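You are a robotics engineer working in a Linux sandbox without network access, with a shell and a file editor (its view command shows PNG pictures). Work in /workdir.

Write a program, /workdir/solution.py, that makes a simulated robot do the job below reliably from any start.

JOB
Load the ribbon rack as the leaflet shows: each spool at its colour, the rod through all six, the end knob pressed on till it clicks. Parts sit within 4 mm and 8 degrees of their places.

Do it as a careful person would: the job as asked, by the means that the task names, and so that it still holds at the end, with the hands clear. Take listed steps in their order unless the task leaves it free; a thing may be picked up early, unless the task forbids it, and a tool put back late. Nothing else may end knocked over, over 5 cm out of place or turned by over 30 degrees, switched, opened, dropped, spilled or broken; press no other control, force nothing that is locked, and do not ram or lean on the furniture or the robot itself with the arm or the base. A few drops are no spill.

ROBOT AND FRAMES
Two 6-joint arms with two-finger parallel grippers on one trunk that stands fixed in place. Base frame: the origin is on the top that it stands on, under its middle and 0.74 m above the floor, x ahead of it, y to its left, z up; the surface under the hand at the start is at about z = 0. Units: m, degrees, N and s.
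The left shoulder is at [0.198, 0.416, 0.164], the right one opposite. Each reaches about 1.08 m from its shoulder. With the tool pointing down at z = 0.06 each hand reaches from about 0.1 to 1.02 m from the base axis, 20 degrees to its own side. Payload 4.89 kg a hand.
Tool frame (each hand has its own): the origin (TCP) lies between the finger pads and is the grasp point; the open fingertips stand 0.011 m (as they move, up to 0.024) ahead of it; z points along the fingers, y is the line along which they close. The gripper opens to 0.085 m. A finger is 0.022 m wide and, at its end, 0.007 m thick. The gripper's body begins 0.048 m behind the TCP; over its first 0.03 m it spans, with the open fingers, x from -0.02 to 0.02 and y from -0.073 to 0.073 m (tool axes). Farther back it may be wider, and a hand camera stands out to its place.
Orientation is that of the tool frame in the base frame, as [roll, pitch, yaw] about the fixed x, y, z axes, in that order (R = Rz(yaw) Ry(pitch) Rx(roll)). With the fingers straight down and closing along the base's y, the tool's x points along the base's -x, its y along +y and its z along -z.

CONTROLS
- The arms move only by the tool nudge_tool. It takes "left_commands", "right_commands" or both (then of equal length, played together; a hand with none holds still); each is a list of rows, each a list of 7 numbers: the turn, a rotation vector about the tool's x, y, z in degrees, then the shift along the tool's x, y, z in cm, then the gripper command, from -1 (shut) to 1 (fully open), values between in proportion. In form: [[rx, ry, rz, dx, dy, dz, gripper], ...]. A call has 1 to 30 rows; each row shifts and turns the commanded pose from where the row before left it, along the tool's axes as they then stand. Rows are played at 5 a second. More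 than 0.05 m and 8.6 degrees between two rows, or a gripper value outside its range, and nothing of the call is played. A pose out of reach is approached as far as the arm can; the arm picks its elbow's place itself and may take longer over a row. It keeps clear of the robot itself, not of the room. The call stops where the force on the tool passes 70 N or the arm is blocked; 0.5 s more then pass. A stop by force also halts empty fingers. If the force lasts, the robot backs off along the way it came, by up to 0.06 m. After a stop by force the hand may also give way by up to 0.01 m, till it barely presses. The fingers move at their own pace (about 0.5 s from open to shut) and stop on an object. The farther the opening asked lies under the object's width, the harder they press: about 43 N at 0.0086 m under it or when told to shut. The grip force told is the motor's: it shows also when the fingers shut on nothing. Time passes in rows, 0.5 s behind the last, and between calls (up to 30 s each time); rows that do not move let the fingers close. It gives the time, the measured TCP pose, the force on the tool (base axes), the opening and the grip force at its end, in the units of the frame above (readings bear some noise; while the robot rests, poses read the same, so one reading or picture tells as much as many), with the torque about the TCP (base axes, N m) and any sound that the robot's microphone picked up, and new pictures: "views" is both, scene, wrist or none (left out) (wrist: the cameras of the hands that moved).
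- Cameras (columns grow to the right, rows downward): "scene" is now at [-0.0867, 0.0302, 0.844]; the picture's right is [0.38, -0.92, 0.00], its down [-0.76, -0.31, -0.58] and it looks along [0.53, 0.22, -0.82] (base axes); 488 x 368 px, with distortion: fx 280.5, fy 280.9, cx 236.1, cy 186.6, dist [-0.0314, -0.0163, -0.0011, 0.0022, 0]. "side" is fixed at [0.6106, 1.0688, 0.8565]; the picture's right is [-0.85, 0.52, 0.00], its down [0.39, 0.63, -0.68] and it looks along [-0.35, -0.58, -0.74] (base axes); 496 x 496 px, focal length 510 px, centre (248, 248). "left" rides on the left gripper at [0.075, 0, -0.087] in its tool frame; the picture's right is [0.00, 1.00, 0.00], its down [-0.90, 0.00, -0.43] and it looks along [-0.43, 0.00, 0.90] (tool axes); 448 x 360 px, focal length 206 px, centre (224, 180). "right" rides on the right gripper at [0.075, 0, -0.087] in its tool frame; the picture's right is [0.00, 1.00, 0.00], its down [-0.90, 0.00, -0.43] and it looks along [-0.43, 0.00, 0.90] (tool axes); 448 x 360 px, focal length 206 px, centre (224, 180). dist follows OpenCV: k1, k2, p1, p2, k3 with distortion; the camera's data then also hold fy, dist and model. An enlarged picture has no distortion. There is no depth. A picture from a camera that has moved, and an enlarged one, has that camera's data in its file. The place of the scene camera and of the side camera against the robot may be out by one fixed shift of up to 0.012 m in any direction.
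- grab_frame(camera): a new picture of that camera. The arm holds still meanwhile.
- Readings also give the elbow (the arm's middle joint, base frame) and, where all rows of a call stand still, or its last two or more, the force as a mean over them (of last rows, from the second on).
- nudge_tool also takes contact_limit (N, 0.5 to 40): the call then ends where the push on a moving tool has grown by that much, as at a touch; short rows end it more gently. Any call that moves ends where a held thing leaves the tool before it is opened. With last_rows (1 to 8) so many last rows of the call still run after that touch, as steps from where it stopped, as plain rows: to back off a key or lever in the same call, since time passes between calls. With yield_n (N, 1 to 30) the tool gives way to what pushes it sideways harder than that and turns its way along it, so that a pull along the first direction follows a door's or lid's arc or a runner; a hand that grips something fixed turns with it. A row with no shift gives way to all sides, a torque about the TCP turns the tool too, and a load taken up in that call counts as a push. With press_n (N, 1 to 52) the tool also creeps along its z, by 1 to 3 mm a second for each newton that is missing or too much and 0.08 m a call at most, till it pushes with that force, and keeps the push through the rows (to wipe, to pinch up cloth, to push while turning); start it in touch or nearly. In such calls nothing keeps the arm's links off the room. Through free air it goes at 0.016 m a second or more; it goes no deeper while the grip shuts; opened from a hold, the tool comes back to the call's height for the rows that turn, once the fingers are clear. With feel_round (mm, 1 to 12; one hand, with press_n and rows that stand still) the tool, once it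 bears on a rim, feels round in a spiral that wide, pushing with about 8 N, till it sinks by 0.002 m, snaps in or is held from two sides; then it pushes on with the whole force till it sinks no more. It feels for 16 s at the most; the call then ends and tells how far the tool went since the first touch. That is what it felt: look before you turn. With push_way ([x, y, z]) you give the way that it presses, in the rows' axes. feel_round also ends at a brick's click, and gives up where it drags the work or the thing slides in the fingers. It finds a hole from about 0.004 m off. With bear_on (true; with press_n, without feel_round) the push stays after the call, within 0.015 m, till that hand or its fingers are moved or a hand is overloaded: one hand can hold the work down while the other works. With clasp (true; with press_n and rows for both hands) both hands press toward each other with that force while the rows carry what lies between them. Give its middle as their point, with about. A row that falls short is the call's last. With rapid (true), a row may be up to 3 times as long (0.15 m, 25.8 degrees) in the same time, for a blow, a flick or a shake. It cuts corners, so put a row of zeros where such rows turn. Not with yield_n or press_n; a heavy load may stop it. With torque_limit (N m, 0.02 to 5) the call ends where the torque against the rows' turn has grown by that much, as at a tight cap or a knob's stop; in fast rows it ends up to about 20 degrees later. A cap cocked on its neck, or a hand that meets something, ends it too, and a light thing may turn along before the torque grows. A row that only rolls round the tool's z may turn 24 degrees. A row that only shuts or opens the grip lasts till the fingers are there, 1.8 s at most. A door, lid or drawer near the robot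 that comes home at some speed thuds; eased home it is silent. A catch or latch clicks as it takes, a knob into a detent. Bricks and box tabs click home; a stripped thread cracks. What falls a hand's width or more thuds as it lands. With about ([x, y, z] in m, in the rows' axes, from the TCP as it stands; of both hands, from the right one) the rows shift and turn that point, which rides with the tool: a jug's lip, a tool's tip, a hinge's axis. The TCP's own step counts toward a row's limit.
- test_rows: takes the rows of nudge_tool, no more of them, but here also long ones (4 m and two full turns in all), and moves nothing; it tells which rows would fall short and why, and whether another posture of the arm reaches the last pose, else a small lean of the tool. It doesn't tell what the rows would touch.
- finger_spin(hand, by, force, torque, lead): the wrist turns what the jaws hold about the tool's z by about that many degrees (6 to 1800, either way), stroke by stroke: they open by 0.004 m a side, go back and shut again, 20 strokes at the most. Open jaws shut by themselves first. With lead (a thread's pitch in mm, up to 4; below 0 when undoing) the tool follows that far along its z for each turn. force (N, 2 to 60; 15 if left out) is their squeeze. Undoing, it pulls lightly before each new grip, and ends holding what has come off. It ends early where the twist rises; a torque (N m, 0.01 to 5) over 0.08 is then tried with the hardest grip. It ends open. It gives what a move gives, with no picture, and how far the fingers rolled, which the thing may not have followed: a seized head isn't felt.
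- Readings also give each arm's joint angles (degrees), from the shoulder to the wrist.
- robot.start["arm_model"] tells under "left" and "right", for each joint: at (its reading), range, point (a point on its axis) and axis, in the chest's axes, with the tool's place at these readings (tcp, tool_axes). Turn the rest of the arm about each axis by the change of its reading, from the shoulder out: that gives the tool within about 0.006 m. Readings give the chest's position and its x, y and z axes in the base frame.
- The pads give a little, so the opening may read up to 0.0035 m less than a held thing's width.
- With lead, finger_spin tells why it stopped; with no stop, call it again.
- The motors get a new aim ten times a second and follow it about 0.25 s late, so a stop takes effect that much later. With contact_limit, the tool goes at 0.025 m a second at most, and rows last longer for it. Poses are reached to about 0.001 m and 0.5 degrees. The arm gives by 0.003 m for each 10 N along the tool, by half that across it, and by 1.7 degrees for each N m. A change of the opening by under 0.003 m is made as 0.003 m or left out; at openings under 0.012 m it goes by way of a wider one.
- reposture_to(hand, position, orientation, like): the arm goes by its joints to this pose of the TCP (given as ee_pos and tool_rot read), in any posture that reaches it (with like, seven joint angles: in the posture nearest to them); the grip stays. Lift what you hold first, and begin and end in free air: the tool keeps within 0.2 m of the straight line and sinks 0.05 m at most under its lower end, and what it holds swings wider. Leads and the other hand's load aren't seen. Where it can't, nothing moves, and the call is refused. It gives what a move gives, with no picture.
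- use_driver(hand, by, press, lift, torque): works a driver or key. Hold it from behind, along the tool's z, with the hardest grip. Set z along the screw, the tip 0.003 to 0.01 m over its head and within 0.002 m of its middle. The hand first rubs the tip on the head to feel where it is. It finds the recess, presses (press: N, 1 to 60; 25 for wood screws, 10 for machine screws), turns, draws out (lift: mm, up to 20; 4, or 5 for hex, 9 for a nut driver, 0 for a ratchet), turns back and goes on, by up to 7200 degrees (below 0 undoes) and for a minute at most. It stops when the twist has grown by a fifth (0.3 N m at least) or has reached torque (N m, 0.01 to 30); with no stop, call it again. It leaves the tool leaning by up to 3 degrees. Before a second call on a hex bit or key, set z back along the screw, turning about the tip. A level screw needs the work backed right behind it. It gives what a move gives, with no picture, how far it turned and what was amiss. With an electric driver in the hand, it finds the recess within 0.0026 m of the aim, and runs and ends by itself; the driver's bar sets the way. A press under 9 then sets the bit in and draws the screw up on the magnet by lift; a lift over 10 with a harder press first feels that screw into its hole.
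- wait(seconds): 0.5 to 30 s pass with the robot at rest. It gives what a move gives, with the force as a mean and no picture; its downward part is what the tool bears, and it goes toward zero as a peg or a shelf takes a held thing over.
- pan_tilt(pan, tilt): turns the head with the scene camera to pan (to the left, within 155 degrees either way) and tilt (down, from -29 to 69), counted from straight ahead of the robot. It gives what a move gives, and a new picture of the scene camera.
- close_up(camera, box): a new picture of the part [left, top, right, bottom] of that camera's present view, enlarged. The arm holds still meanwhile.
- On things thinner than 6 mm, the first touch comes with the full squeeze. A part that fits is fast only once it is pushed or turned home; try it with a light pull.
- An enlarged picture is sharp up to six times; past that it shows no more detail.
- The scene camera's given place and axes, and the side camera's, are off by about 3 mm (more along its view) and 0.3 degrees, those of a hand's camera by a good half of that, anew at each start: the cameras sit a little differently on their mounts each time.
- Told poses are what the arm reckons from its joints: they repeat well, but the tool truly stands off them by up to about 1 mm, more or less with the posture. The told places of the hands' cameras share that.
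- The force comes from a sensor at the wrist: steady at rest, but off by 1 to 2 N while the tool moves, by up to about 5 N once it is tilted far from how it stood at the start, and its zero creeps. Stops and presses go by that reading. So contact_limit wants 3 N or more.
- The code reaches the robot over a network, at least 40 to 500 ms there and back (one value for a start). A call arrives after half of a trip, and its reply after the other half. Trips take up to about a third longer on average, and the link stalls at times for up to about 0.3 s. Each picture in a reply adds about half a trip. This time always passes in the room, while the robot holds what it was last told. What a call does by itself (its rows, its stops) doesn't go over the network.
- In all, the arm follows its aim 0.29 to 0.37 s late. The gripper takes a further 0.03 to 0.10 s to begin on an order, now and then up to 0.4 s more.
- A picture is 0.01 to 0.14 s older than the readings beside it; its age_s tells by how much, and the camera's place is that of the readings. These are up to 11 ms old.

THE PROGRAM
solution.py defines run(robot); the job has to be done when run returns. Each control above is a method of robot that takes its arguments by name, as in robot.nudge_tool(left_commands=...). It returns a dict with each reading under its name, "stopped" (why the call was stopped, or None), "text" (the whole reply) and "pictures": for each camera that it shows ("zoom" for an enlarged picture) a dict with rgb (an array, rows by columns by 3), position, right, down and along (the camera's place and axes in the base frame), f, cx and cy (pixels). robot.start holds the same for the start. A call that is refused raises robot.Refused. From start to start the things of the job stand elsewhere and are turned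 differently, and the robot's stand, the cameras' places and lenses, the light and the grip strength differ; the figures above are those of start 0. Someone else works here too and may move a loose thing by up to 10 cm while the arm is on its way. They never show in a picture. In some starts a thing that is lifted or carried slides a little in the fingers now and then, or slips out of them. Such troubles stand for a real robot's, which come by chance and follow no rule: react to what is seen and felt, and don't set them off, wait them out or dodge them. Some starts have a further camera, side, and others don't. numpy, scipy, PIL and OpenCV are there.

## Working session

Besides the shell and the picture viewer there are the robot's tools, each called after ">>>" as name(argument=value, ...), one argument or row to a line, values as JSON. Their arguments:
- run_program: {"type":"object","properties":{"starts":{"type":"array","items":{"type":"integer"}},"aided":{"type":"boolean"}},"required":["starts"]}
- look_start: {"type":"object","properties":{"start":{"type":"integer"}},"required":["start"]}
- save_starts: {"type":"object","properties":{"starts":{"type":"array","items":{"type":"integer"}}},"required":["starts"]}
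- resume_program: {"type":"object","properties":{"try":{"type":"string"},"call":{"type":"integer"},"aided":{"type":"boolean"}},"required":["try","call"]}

Start 0 reads:
clock: 0.0
left_ee_pos: [0.2074, 0.9177, 0.2606]
left_tool_rot: [180.0, 0.0, -180.0]
left_ft_force: [0.0, 0.0, 0.0]
left_wrist_torque: [0.0, 0.0, 0.0]
left_grip_width: 0.085
left_grasp_force: 0.0
left_joint angles: [-88.5, 2.6, 0.0, 100.1, 102.7, 90.0, -88.4]
left_elbow: [0.0681, 0.4389, 0.589]
right_ee_pos: [0.383, 0.0621, 0.3078]
right_tool_rot: [-180.0, 0.0, -179.9]
right_ft_force: [0.0, 0.0, 0.0]
right_wrist_torque: [0.0, 0.0, 0.0]
right_grip_width: 0.085
right_grasp_force: 0.0
right_joint angles: [42.8, 10.0, 0.0, 84.8, 94.8, 90.0, 42.8]
right_elbow: [0.1101, -0.365, 0.5832]
chest position: [-0.0001, 0.0, 0.1639]
chest axes: [[1.0, 0.0, 0.0], [0.0, 1.0, 0.0], [0.0, 0.0, 1.0]]
head pan, tilt: [22.4, 54.8]
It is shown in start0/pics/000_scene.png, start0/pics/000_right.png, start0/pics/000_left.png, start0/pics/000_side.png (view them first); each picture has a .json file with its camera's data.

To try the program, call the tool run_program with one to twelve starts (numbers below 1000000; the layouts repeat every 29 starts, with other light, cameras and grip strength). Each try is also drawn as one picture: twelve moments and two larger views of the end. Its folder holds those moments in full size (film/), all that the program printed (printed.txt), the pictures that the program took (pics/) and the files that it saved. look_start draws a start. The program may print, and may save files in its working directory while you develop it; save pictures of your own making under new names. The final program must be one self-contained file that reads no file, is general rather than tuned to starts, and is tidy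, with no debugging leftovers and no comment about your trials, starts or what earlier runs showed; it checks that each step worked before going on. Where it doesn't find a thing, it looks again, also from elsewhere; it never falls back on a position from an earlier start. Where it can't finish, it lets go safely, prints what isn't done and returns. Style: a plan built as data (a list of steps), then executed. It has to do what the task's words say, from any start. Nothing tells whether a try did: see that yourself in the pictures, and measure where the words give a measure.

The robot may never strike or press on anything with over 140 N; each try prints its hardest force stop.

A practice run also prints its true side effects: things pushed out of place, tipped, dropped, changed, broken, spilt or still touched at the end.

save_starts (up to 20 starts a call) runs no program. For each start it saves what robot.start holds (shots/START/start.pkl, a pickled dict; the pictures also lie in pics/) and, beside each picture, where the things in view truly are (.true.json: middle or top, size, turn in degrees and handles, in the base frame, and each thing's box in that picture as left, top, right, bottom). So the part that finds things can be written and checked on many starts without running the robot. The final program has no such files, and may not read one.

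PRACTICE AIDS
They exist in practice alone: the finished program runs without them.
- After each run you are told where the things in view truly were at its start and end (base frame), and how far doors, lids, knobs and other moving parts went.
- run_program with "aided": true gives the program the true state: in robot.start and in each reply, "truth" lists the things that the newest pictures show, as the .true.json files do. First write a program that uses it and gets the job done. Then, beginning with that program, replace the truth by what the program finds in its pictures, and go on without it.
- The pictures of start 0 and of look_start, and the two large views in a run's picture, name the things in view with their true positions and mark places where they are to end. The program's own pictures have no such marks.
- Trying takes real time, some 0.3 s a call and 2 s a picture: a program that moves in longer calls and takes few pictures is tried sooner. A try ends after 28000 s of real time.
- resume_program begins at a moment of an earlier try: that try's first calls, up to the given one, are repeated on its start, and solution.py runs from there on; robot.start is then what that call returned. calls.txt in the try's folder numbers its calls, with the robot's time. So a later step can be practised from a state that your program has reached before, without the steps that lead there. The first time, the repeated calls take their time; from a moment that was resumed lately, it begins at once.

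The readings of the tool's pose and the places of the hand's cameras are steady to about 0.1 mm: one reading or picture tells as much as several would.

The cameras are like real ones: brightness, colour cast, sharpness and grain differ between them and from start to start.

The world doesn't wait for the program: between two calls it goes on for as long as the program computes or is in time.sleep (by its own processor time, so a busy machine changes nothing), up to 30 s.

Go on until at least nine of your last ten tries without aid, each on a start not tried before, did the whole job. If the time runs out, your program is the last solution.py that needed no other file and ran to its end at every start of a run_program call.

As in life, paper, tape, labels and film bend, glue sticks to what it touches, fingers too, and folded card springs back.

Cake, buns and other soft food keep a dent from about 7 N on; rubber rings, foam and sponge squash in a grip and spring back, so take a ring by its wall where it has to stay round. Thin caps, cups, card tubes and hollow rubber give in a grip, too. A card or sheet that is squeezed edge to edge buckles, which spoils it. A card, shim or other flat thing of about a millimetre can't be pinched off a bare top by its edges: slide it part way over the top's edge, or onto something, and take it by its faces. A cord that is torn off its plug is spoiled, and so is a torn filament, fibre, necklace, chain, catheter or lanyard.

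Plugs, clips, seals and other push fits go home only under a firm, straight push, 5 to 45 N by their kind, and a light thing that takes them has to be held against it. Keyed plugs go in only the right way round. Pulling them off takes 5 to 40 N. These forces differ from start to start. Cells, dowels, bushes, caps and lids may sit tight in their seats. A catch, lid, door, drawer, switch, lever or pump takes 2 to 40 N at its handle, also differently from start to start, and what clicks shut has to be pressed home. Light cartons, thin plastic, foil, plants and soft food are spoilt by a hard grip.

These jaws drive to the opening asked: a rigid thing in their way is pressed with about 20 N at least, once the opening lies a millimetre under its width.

```bash
cd /workdir; ls -laR . | head -50; for f in start0/pics/*.json; do echo $f; cat $f; echo; done; nproc; free -g; python3 -c "import cv2, scipy, numpy; print(cv2.__version__, scipy.__version__, numpy.__version__)"
```

```text
.:
total 16
drwxr-xr-x  4 agent agent 4096 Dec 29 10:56 .
drwxr-xr-x 22 root  root  4096 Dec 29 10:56 ..
drwxr-xr-x  2 agent agent 4096 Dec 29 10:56 pics
drwxr-xr-x  3 agent agent 4096 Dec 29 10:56 start0

./pics:
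total 8
drwxr-xr-x 2 agent agent 4096 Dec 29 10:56 .
drwxr-xr-x 4 agent agent 4096 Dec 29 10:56 ..

./start0:
total 12
drwxr-xr-x 3 agent agent 4096 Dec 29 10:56 .
drwxr-xr-x 4 agent agent 4096 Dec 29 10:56 ..
drwxr-xr-x 2 agent agent 4096 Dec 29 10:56 pics

./start0/pics:
total 1072
drwxr-xr-x 2 agent agent   4096 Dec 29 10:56 .
drwxr-xr-x 3 agent agent   4096 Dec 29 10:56 ..
-rw-r--r-- 1 agent agent    197 Jan  1  1970 000_left.json
-rw-r--r-- 1 agent agent 193702 Jan  1  1970 000_left.png
-rw-r--r-- 1 agent agent    193 Jan  1  1970 000_right.json
-rw-r--r-- 1 agent agent 240025 Jan  1  1970 000_right.png
-rw-r--r-- 1 agent agent    276 Jan  1  1970 000_scene.json
-rw-r--r-- 1 agent agent 250337 Jan  1  1970 000_scene.png
-rw-r--r-- 1 agent agent    198 Jan  1  1970 000_side.json
-rw-r--r-- 1 agent agent 380673 Jan  1  1970 000_side.png
start0/pics/000_left.json
{"position": [0.1334, 0.9175, 0.3475], "right": [0.0002, 1.0, -0.0004], "down": [0.9022, -0.0001, 0.4313], "along": [0.4313, -0.0004, -0.9022], "f": 206.0, "cx": 224.0, "cy": 180.0, "age_s": 0.031}
start0/pics/000_right.json
{"position": [0.3083, 0.0623, 0.3954], "right": [-0.0007, 1.0, 0.0005], "down": [0.9024, 0.0004, 0.431], "along": [0.431, 0.0006, -0.9024], "f": 206.0, "cx": 224.0, "cy": 180.0, "age_s": 0.041}
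start0/pics/000_scene.json
{"position": [-0.0867, 0.0302, 0.844], "right": [0.3817, -0.9243, 0.0], "down": [-0.7553, -0.3119, -0.5764], "along": [0.5328, 0.22, -0.8171], "f": 280.5, "cx": 236.1, "cy": 186.6, "fy": 280.9, "dist": [-0.0314, -0.0163, -0.0011, 0.0022, 0], "model": "radial", "age_s": 0.024}
start0/pics/000_side.json
{"position": [0.6106, 1.0688, 0.8565], "right": [-0.8522, 0.5232, 0.0], "down": [0.3856, 0.6281, -0.6758], "along": [-0.3536, -0.5759, -0.7371], "f": 510.4, "cx": 248.0, "cy": 248.0, "age_s": 0.089}
2
               total        used        free      shared  buff/cache   available
Mem:               3           0           3           0           0           3
Swap:              0           0           0
4.12.0 1.16.1 2.3.5
```

View /workdir/start0/pics/000_scene.png

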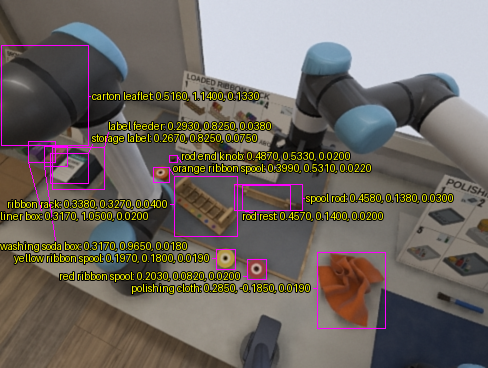

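View /workdir/start0/pics/000_right.png

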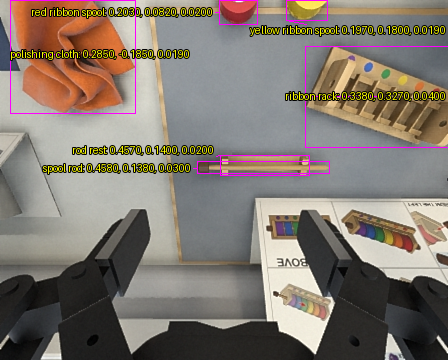

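View /workdir/start0/pics/000_left.png

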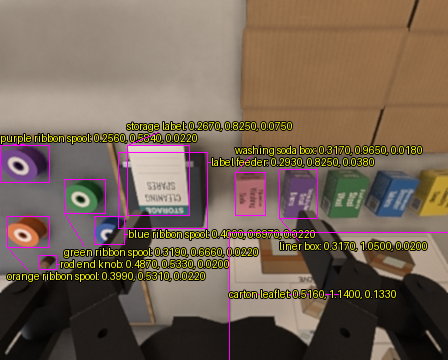

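View /workdir/start0/pics/000_side.png

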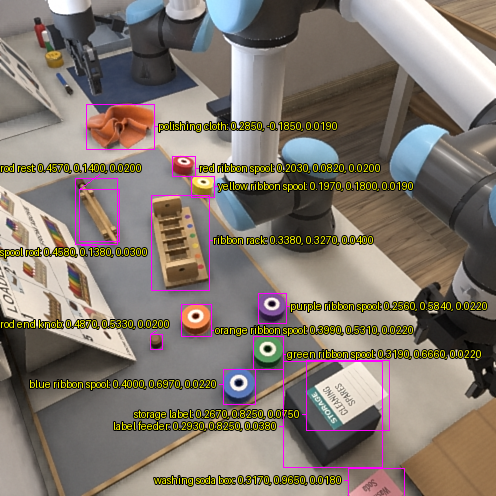

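>>> save_starts(
  starts=[0,1,2,3,4,5,6,7,8,9,10,11,12,13,14,15,16,17,18,19],
)

```text
shots/0: start.pkl, pics/000_scene.true.json, pics/000_right.true.json, pics/000_left.true.json, pics/000_side.true.json
shots/1: start.pkl, pics/000_scene.true.json, pics/000_right.true.json, pics/000_left.true.json, pics/000_side.true.json
shots/2: start.pkl, pics/000_scene.true.json, pics/000_right.true.json, pics/000_left.true.json, pics/000_side.true.json
shots/3: start.pkl, pics/000_scene.true.json, pics/000_right.true.json, pics/000_left.true.json, pics/000_side.true.json
shots/4: start.pkl, pics/000_scene.true.json, pics/000_right.true.json, pics/000_left.true.json, pics/000_side.true.json
shots/5: start.pkl, pics/000_scene.true.json, pics/000_right.true.json, pics/000_left.true.json, pics/000_side.true.json
shots/6: start.pkl, pics/000_scene.true.json, pics/000_right.true.json, pics/000_left.true.json, pics/000_side.true.json
shots/7: start.pkl, pics/000_scene.true.json, pics/000_right.true.json, pics/000_left.true.json, pics/000_side.true.json
shots/8: start.pkl, pics/000_scene.true.json, pics/000_right.true.json, pics/000_left.true.json, pics/000_side.true.json
shots/9: start.pkl, pics/000_scene.true.json, pics/000_right.true.json, pics/000_left.true.json, pics/000_side.true.json
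shots/10: start.pkl, pics/000_scene.true.json, pics/000_right.true.json, pics/000_left.true.json, pics/000_side.true.json
shots/11: start.pkl, pics/000_scene.true.json, pics/000_right.true.json, pics/000_left.true.json, pics/000_side.true.json
shots/12: start.pkl, pics/000_scene.true.json, pics/000_right.true.json, pics/000_left.true.json, pics/000_side.true.json
shots/13: start.pkl, pics/000_scene.true.json, pics/000_right.true.json, pics/000_left.true.json, pics/000_side.true.json
shots/14: start.pkl, pics/000_scene.true.json, pics/000_right.true.json, pics/000_left.true.json, pics/000_side.true.json
shots/15: start.pkl, pics/000_scene.true.json, pics/000_right.true.json, pics/000_left.true.json, pics/000_side.true.json
shots/16: start.pkl, pics/000_scene.true.json, pics/000_right.true.json, pics/000_left.true.json, pics/000_side.true.json
shots/17: start.pkl, pics/000_scene.true.json, pics/000_right.true.json, pics/000_left.true.json, pics/000_side.true.json
shots/18: start.pkl, pics/000_scene.true.json, pics/000_right.true.json, pics/000_left.true.json, pics/000_side.true.json
shots/19: start.pkl, pics/000_scene.true.json, pics/000_right.true.json, pics/000_left.true.json, pics/000_side.true.json
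```

>>> look_start(
  start=1,
)

```text
clock: 0.0
left_ee_pos: [0.6397, 0.099, 0.2589]
left_tool_rot: [180.0, 0.0, -180.0]
left_ft_force: [0.0, 0.0, 0.0]
left_wrist_torque: [0.0, 0.0, 0.0]
left_grip_width: 0.0852
left_grasp_force: 0.0
left_joint angles: [17.3, 22.3, 0.0, 75.9, 98.2, 90.0, 17.3]
left_elbow: [0.2119, 0.3652, 0.5571]
right_ee_pos: [0.53, -0.3262, 0.3132]
right_tool_rot: [180.0, 0.1, -179.9]
right_ft_force: [0.0, 0.0, 0.0]
right_wrist_torque: [0.0, 0.0, 0.0]
right_grip_width: 0.0852
right_grasp_force: 0.1
right_joint angles: [-4.9, -4.2, 0.0, 99.0, 95.0, 90.0, -5.0]
right_elbow: [0.0298, -0.41, 0.5879]
chest position: [0.0001, 0.0, 0.1638]
chest axes: [[1.0, 0.0004, 0.0], [-0.0004, 1.0, 0.0], [0.0, 0.0, 1.0]]
head pan, tilt: [-26.5, 62.6]
pictures: runs/002_start1/pics/000_scene.png, runs/002_start1/pics/000_right.png, runs/002_start1/pics/000_left.png, runs/002_start1/pics/000_side.png
```

>>> save_starts(
  starts=[20,21,22,23,24,25,26,27,28],
)

```text
shots/20: start.pkl, pics/000_scene.true.json, pics/000_right.true.json, pics/000_left.true.json, pics/000_side.true.json
shots/21: start.pkl, pics/000_scene.true.json, pics/000_right.true.json, pics/000_left.true.json, pics/000_side.true.json
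shots/22: start.pkl, pics/000_scene.true.json, pics/000_right.true.json, pics/000_left.true.json, pics/000_side.true.json
shots/23: start.pkl, pics/000_scene.true.json, pics/000_right.true.json, pics/000_left.true.json, pics/000_side.true.json
shots/24: start.pkl, pics/000_scene.true.json, pics/000_right.true.json, pics/000_left.true.json, pics/000_side.true.json
shots/25: start.pkl, pics/000_scene.true.json, pics/000_right.true.json, pics/000_left.true.json, pics/000_side.true.json
shots/26: start.pkl, pics/000_scene.true.json, pics/000_right.true.json, pics/000_left.true.json, pics/000_side.true.json
shots/27: start.pkl, pics/000_scene.true.json, pics/000_right.true.json, pics/000_left.true.json, pics/000_side.true.json
shots/28: start.pkl, pics/000_scene.true.json, pics/000_right.true.json, pics/000_left.true.json, pics/000_side.true.json
```

```bash
cd /workdir; ls shots/0 shots/0/pics; cat shots/0/pics/000_scene.true.json; echo; cat shots/0/pics/000_side.true.json | head -c 3000; python3 -c "
import pickle
d=pickle.load(open('shots/0/start.pkl','rb'))
for k,v in d.items():
    if k=='pictures':
        for c,p in v.items(): print(c,{a:(b.shape if a=='rgb' else b) for a,b in p.items()})
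    else: print(k,repr(v))
"
```

```text
shots/0:
pics
start.pkl

shots/0/pics:
000_left.json
000_left.png
000_left.true.json
000_right.json
000_right.png
000_right.true.json
000_scene.json
000_scene.png
000_scene.true.json
000_side.json
000_side.png
000_side.true.json
{"time_s": 0.0, "things": [{"name": "ribbon rack", "centre": [0.338, 0.327, 0.04], "size": [0.229, 0.092, 0.062], "yaw": -107.0, "tilt": 0, "foot_top_z": [0.009, 0.071], "box": [174, 176, 237, 236]}, {"name": "red ribbon spool", "centre": [0.203, 0.082, 0.02], "size": [0.056, 0.056, 0.026], "yaw": -100.0, "tilt": 16, "foot_top_z": [-0.001, 0.041], "box": [247, 259, 266, 279]}, {"name": "orange ribbon spool", "centre": [0.399, 0.531, 0.022], "size": [0.056, 0.056, 0.026], "yaw": 61.0, "tilt": 0, "foot_top_z": [0.009, 0.035], "box": [153, 167, 169, 182]}, {"name": "yellow ribbon spool", "centre": [0.197, 0.18, 0.019], "size": [0.056, 0.056, 0.026], "yaw": 55.0, "tilt": 13, "foot_top_z": [-0.002, 0.041], "box": [216, 249, 235, 269]}, {"name": "green ribbon spool", "centre": [0.319, 0.666, 0.022], "size": [0.056, 0.056, 0.026], "yaw": 77.0, "tilt": 0, "foot_top_z": [0.009, 0.035]}, {"name": "blue ribbon spool", "centre": [0.4, 0.697, 0.022], "size": [0.056, 0.056, 0.026], "yaw": 5.0, "tilt": 0, "foot_top_z": [0.009, 0.035]}, {"name": "purple ribbon spool", "centre": [0.256, 0.584, 0.022], "size": [0.056, 0.056, 0.026], "yaw": 95.0, "tilt": 0, "foot_top_z": [0.009, 0.035]}, {"name": "spool rod", "centre": [0.458, 0.138, 0.03], "size": [0.022, 0.022, 0.249], "yaw": 180.0, "tilt": 90, "foot_top_z": [0.017, 0.043], "box": [234, 184, 302, 210]}, {"name": "rod end knob", "centre": [0.487, 0.533, 0.02], "size": [0.022, 0.022, 0.022], "yaw": 115.0, "tilt": 0, "foot_top_z": [0.009, 0.031], "box": [169, 155, 177, 162]},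 {"name": "storage label", "centre": [0.267, 0.825, 0.075], "size": [0.076, 0.114, 0.0], "yaw": -90.0, "tilt": 0, "foot_top_z": [0.075, 0.076], "box": [50, 153, 88, 183]}, {"name": "label feeder", "centre": [0.293, 0.825, 0.038], "size": [0.12, 0.118, 0.075], "yaw": -90.0, "tilt": 0, "foot_top_z": [0.0, 0.075], "box": [52, 147, 104, 189]}, {"name": "washing soda box", "centre": [0.317, 0.965, 0.018], "size": [0.07, 0.048, 0.036], "yaw": 3.0, "tilt": 0, "foot_top_z": [0.0, 0.036], "box": [44, 146, 67, 166]}, {"name": "liner box", "centre": [0.317, 1.05, 0.02], "size": [0.08, 0.042, 0.04], "yaw": -2.0, "tilt": 0, "foot_top_z": [0.0, 0.04], "box": [28, 141, 55, 162]}, {"name": "rod rest", "centre": [0.457, 0.14, 0.02], "size": [0.17, 0.032, 0.022], "yaw": -90.0, "tilt": 0, "foot_top_z": [0.009, 0.031], "box": [242, 185, 290, 210]}, {"name": "polishing cloth", "centre": [0.285, -0.185, 0.019], "corners": [[0.172, -0.256, 0.001], [0.326, -0.287, 0.002], [0.346, -0.113, 0.01], [0.223, -0.112, 0.024]], "top_z": 0.061, "own_corners": [[0.326, -0.287, 0.002], [0.292, -0.167, 0.001], [0.291, -0.086, 0.001], [0.172, -0.256, 0.001]], "lies_open": 0.35, "box": [317, 252, 385, 328]}, {"name": "carton leaflet", "centre": [0.516, 1.14, 0.133], "size": [0.42, 0.193, 0.265], "yaw": -90.0, "tilt": 0, "foot_top_z": [0.0, 0.265], "box": [1, 45, 88, 145]}]}
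{"time_s": 0.0, "things": [{"name": "ribbon rack", "centre": [0.338, 0.327, 0.04], "size": [0.229, 0.092, 0.062], "yaw": -107.0, "tilt": 0, "foot_top_z": [0.009, 0.071], "box": [151, 195, 209, 290]}, {"name": "red ribbon spool", "centre": [0.203, 0.082, 0.02], "size": [0.056, 0.056, 0.026], "yaw": -100.0, "tilt": 16, "foot_top_z": [-0.001, 0.041], "box": [172, 156, 195, 176]}, {"name": "orange ribbon spool", "centre": [0.399, 0.531, 0.022], "size": [0.056, 0.056, 0.026], "yaw": 61.0, "tilt": 0, "foot_top_z": [0.009, 0.035], "box": [181, 304, 211, 336]}, {"name": "yellow ribbon spool", "centre": [0.197, 0.18, 0.019], "size": [0.056, 0.056, 0.026], "yaw": 55.0, "tilt": 13, "foot_top_z": [-0.002, 0.041], "box": [191, 176, 214, 197]}, {"name": "green ribbon spool", "centre": [0.319, 0.666, 0.022], "size": [0.056, 0.056, 0.026], "yaw": 77.0, "tilt": 0, "foot_top_z": [0.009, 0.035], "box": [253, 336, 283, 369]}, {"name": "blue ribbon spool", "centre": [0.4, 0.697, 0.022], "size": [0.056, 0.056, 0.026], "yaw": 5.0, "tilt": 0, "foot_top_z": [0.009, 0.035], "box": [223, 369, 255, 404]}, {"name": "purple ribbon spool", "centre": [0.256, 0.584, 0.022], "size": [0.056, 0.056, 0.026], "yaw": 95.0, "tilt": 0, "foot_top_z": [0.009, 0.035], "box": [258, 293, 286, 323]}, {"name": "spool rod", "centre": [0.458, 0.138, 0.03], "size": [0.022, 0.022, 0.249], "yaw": 180.0, "tilt": 90, "foot_top_z": [0.017, 0.043], "box": [75, 178, 117, 244]}, {"name": "rod end knob", "centre": [0.487, 0.533, 0.02], "size": [0.022, 0.022, 0.022], "yaw": 115.0, "tilt": 0, "foot_top_z": [0.009, 0.031], "box": [150, 334, 162, 349]}, {"name": "storage label", "centre": [0.267, 0.825, 0.075], "size": [0.076, 0.114, 0.0], "yaw": -90.0, "tilt": 0, "foot_top_z": [0.075, 0.076], "box": [306, 360, 389, 430]}, {"name": "label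 feeder", "centre": [0.293, 0.825, 0.038], "size": [0.12, 0.118, 0.075], "yaw": -90.0, "tilt": 0, "foot_top_z": [0.0, 0.075], "box": [283, 361, 382, 467]}, {"name": "washing soda box", "centre": [0.317, 0.965, 0.018], "size": [0.07, 0.048, 0.036], "yaw": 3.0, "tilt": 0, "foot_top_z": [0.0, 0.036], "box": [348, 468, 404, 496]}, {"name": "liner box", "centre": [0.317, 1.05, 0.02], "size": [0.08, 0.042, 0.04], "yaw": -2.0, "tilt": 0, "foot_top_z": [0.0, 0.04]}, {"name": "rod rest", "centre": [0.457, 0.14, 0.02], "size": [0.17, 0.032, 0.022], "yaw": -90.0, "tilt": 0, "foot_top_z": [0.009, 0.031], "box": [79, 189, 119, 241]}, {"name": "polishing cloth", "centre": [0.285, -0.185, 0.019], "corners": [[0.172, -0.256, 0.001], [0.326, -0.287, 0.002], [0.346, -0.113, 0.01], [0.223, -0.112, 0.024]], "top_z": 0.061, "own_corners": [[0.326, -0.287, 0.002], [0.292, -0.167, 0.001], [0.291, -0.086, 0.001], [0.172, -0.256, 0.001]], "lies_open": 0.35, "box": [86, 104, 154, 149]}, {"name": "carton leaflet", "centre": [0.516, 1.14, 0.133], "size": [0.42, 0.193, 0.265], "yaw": -90.0, "tilt": 0, "foot_top_z": [0.0, 0.265]}]}stopped None
text 'clock: 0.0\nleft_ee_pos: [0.2074, 0.9177, 0.2606]\nleft_tool_rot: [180.0, 0.0, -180.0]\nleft_ft_force: [0.0, 0.0, 0.0]\nleft_wrist_torque: [0.0, 0.0, 0.0]\nleft_grip_width: 0.085\nleft_grasp_force: 0.0\nleft_joint angles: [-88.5, 2.6, 0.0, 100.1, 102.7, 90.0, -88.4]\nleft_elbow: [0.0681, 0.4389, 0.589]\nright_ee_pos: [0.383, 0.0621, 0.3078]\nright_tool_rot: [-180.0, 0.0, -179.9]\nright_ft_force: [0.0, 0.0, 0.0]\nright_wrist_torque: [0.0, 0.0, 0.0]\nright_grip_width: 0.085\nright_grasp_force: 0.0\nright_joint angles: [42.8, 10.0, 0.0, 84.8, 94.8, 90.0, 42.8]\nright_elbow: [0.1101, -0.365, 0.5832]\nchest position: [-0.0001, 0.0, 0.1639]\nchest axes: [[1.0,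 0.0, 0.0], [0.0, 1.0, 0.0], [0.0, 0.0, 1.0]]\nhead pan, tilt: [22.4, 54.8]'
clock 0.0
left_ee_pos [0.2074, 0.9177, 0.2606]
left_tool_rot [180.0, 0.0, -180.0]
left_ft_force [0.0, 0.0, 0.0]
left_wrist_torque [0.0, 0.0, 0.0]
left_grip_width 0.085
left_grasp_force 0.0
left_joint angles [-88.5, 2.6, 0.0, 100.1, 102.7, 90.0, -88.4]
left_elbow [0.0681, 0.4389, 0.589]
right_ee_pos [0.383, 0.0621, 0.3078]
right_tool_rot [-180.0, 0.0, -179.9]
right_ft_force [0.0, 0.0, 0.0]
right_wrist_torque [0.0, 0.0, 0.0]
right_grip_width 0.085
right_grasp_force 0.0
right_joint angles [42.8, 10.0, 0.0, 84.8, 94.8, 90.0, 42.8]
right_elbow [0.1101, -0.365, 0.5832]
chest position [-0.0001, 0.0, 0.1639]
chest axes [[1.0, 0.0, 0.0], [0.0, 1.0, 0.0], [0.0, 0.0, 1.0]]
head pan, tilt [22.4, 54.8]
scene {'position': array([-0.0867,  0.0302,  0.844 ]), 'right': array([ 0.3817, -0.9243,  0.    ]), 'down': array([-0.7553, -0.3119, -0.5764]), 'along': array([ 0.5328,  0.22  , -0.8171]), 'f': 280.5, 'cx': 236.1, 'cy': 186.6, 'fy': 280.9, 'dist': array([-0.0314, -0.0163, -0.0011,  0.0022,  0.    ]), 'model': 'radial', 'age_s': 0.024, 'rgb': (368, 488, 3)}
right {'position': array([0.3083, 0.0623, 0.3954]), 'right': array([-7.e-04,  1.e+00,  5.e-04]), 'down': array([9.024e-01, 4.000e-04, 4.310e-01]), 'along': array([ 4.310e-01,  6.000e-04, -9.024e-01]), 'f': 206.0, 'cx': 224.0, 'cy': 180.0, 'age_s': 0.041, 'rgb': (360, 448, 3)}
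left {'position': array([0.1334, 0.9175, 0.3475]), 'right': array([ 2.e-04,  1.e+00, -4.e-04]), 'down': array([ 9.022e-01, -1.000e-04,  4.313e-01]), 'along': array([ 4.313e-01, -4.000e-04, -9.022e-01]), 'f': 206.0, 'cx': 224.0, 'cy': 180.0, 'age_s': 0.031, 'rgb': (360, 448, 3)}
side {'position': array([0.6106, 1.0688, 0.8565]), 'right': array([-0.8522,  0.5232,  0.    ]), 'down': array([ 0.3856,  0.6281, -0.6758]), 'along': array([-0.3536, -0.5759, -0.7371]), 'f': 510.4, 'cx': 248.0, 'cy': 248.0, 'age_s': 0.089, 'rgb': (496, 496, 3)}
arm_model {'left': {'at': [-88.46, 2.56, 0.0, 100.11, 102.67, 89.99, -88.44], 'range': [[-170.0, 170.0], [-95.0, 112.0], [0.0, 0.0], [2.0, 164.0], [-66.0, 273.0], [-170.0, 170.0], [-175.0, 175.0]], 'point': [[0.06, 0.42, 0.0], [0.1979, 0.4163, 0.0], [0.1979, 0.4163, 0.0], [0.0675, 0.4388, 0.4246], [0.0778, 0.8211, 0.3386], [0.2047, 0.8177, 0.3386], [0.2074, 0.9177, 0.2386]], 'axis': [[0.0, 0.0, -1.0], [-0.9996, 0.0268, 0.0], [0.0, 0.0, 0.0], [-0.9996, 0.0268, 0.0], [0.9996, -0.0268, 0.0], [0.0268, 0.9996, -0.0001], [-0.0001, 0.0001, 1.0]], 'slides': [False, False, False, False, False, False, False], 'tcp': [0.2074, 0.9177, 0.0966], 'tool_axes': [[-1.0, -0.0005, -0.0001], [-0.0005, 1.0, -0.0001], [0.0001, -0.0001, -1.0]]}, 'right': {'at': [42.81, 10.02, 0.0, 84.76, 94.8, 89.99, 42.75], 'range': [[-170.0, 170.0], [-95.0, 112.0], [0.0, 0.0], [2.0, 164.0], [-66.0, 273.0], [-170.0, 170.0], [-175.0, 175.0]], 'point': [[0.06, -0.42, 0.0], [-0.0338, -0.3188, 0.0], [-0.0338, -0.3188, 0.0], [0.1095, -0.3646, 0.4185], [0.3961, -0.0991, 0.3859], [0.3098, -0.006, 0.3859], [0.3831, 0.062, 0.2859]], 'axis': [[0.0, 0.0, 1.0], [-0.6796, 0.7336, 0.0], [0.0, 0.0, 0.0], [-0.6796, 0.7336, 0.0], [0.6796, -0.7336, 0.0], [-0.7336, -0.6796, -0.0003], [0.0, 0.0004, -1.0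]], 'slides': [False, False, False, False, False, False, False], 'tcp': [0.3831, 0.0621, 0.1438], 'tool_axes': [[-1.0, -0.001, 0.0], [-0.001, 1.0, 0.0004], [0.0, 0.0004, -1.0]]}}
```

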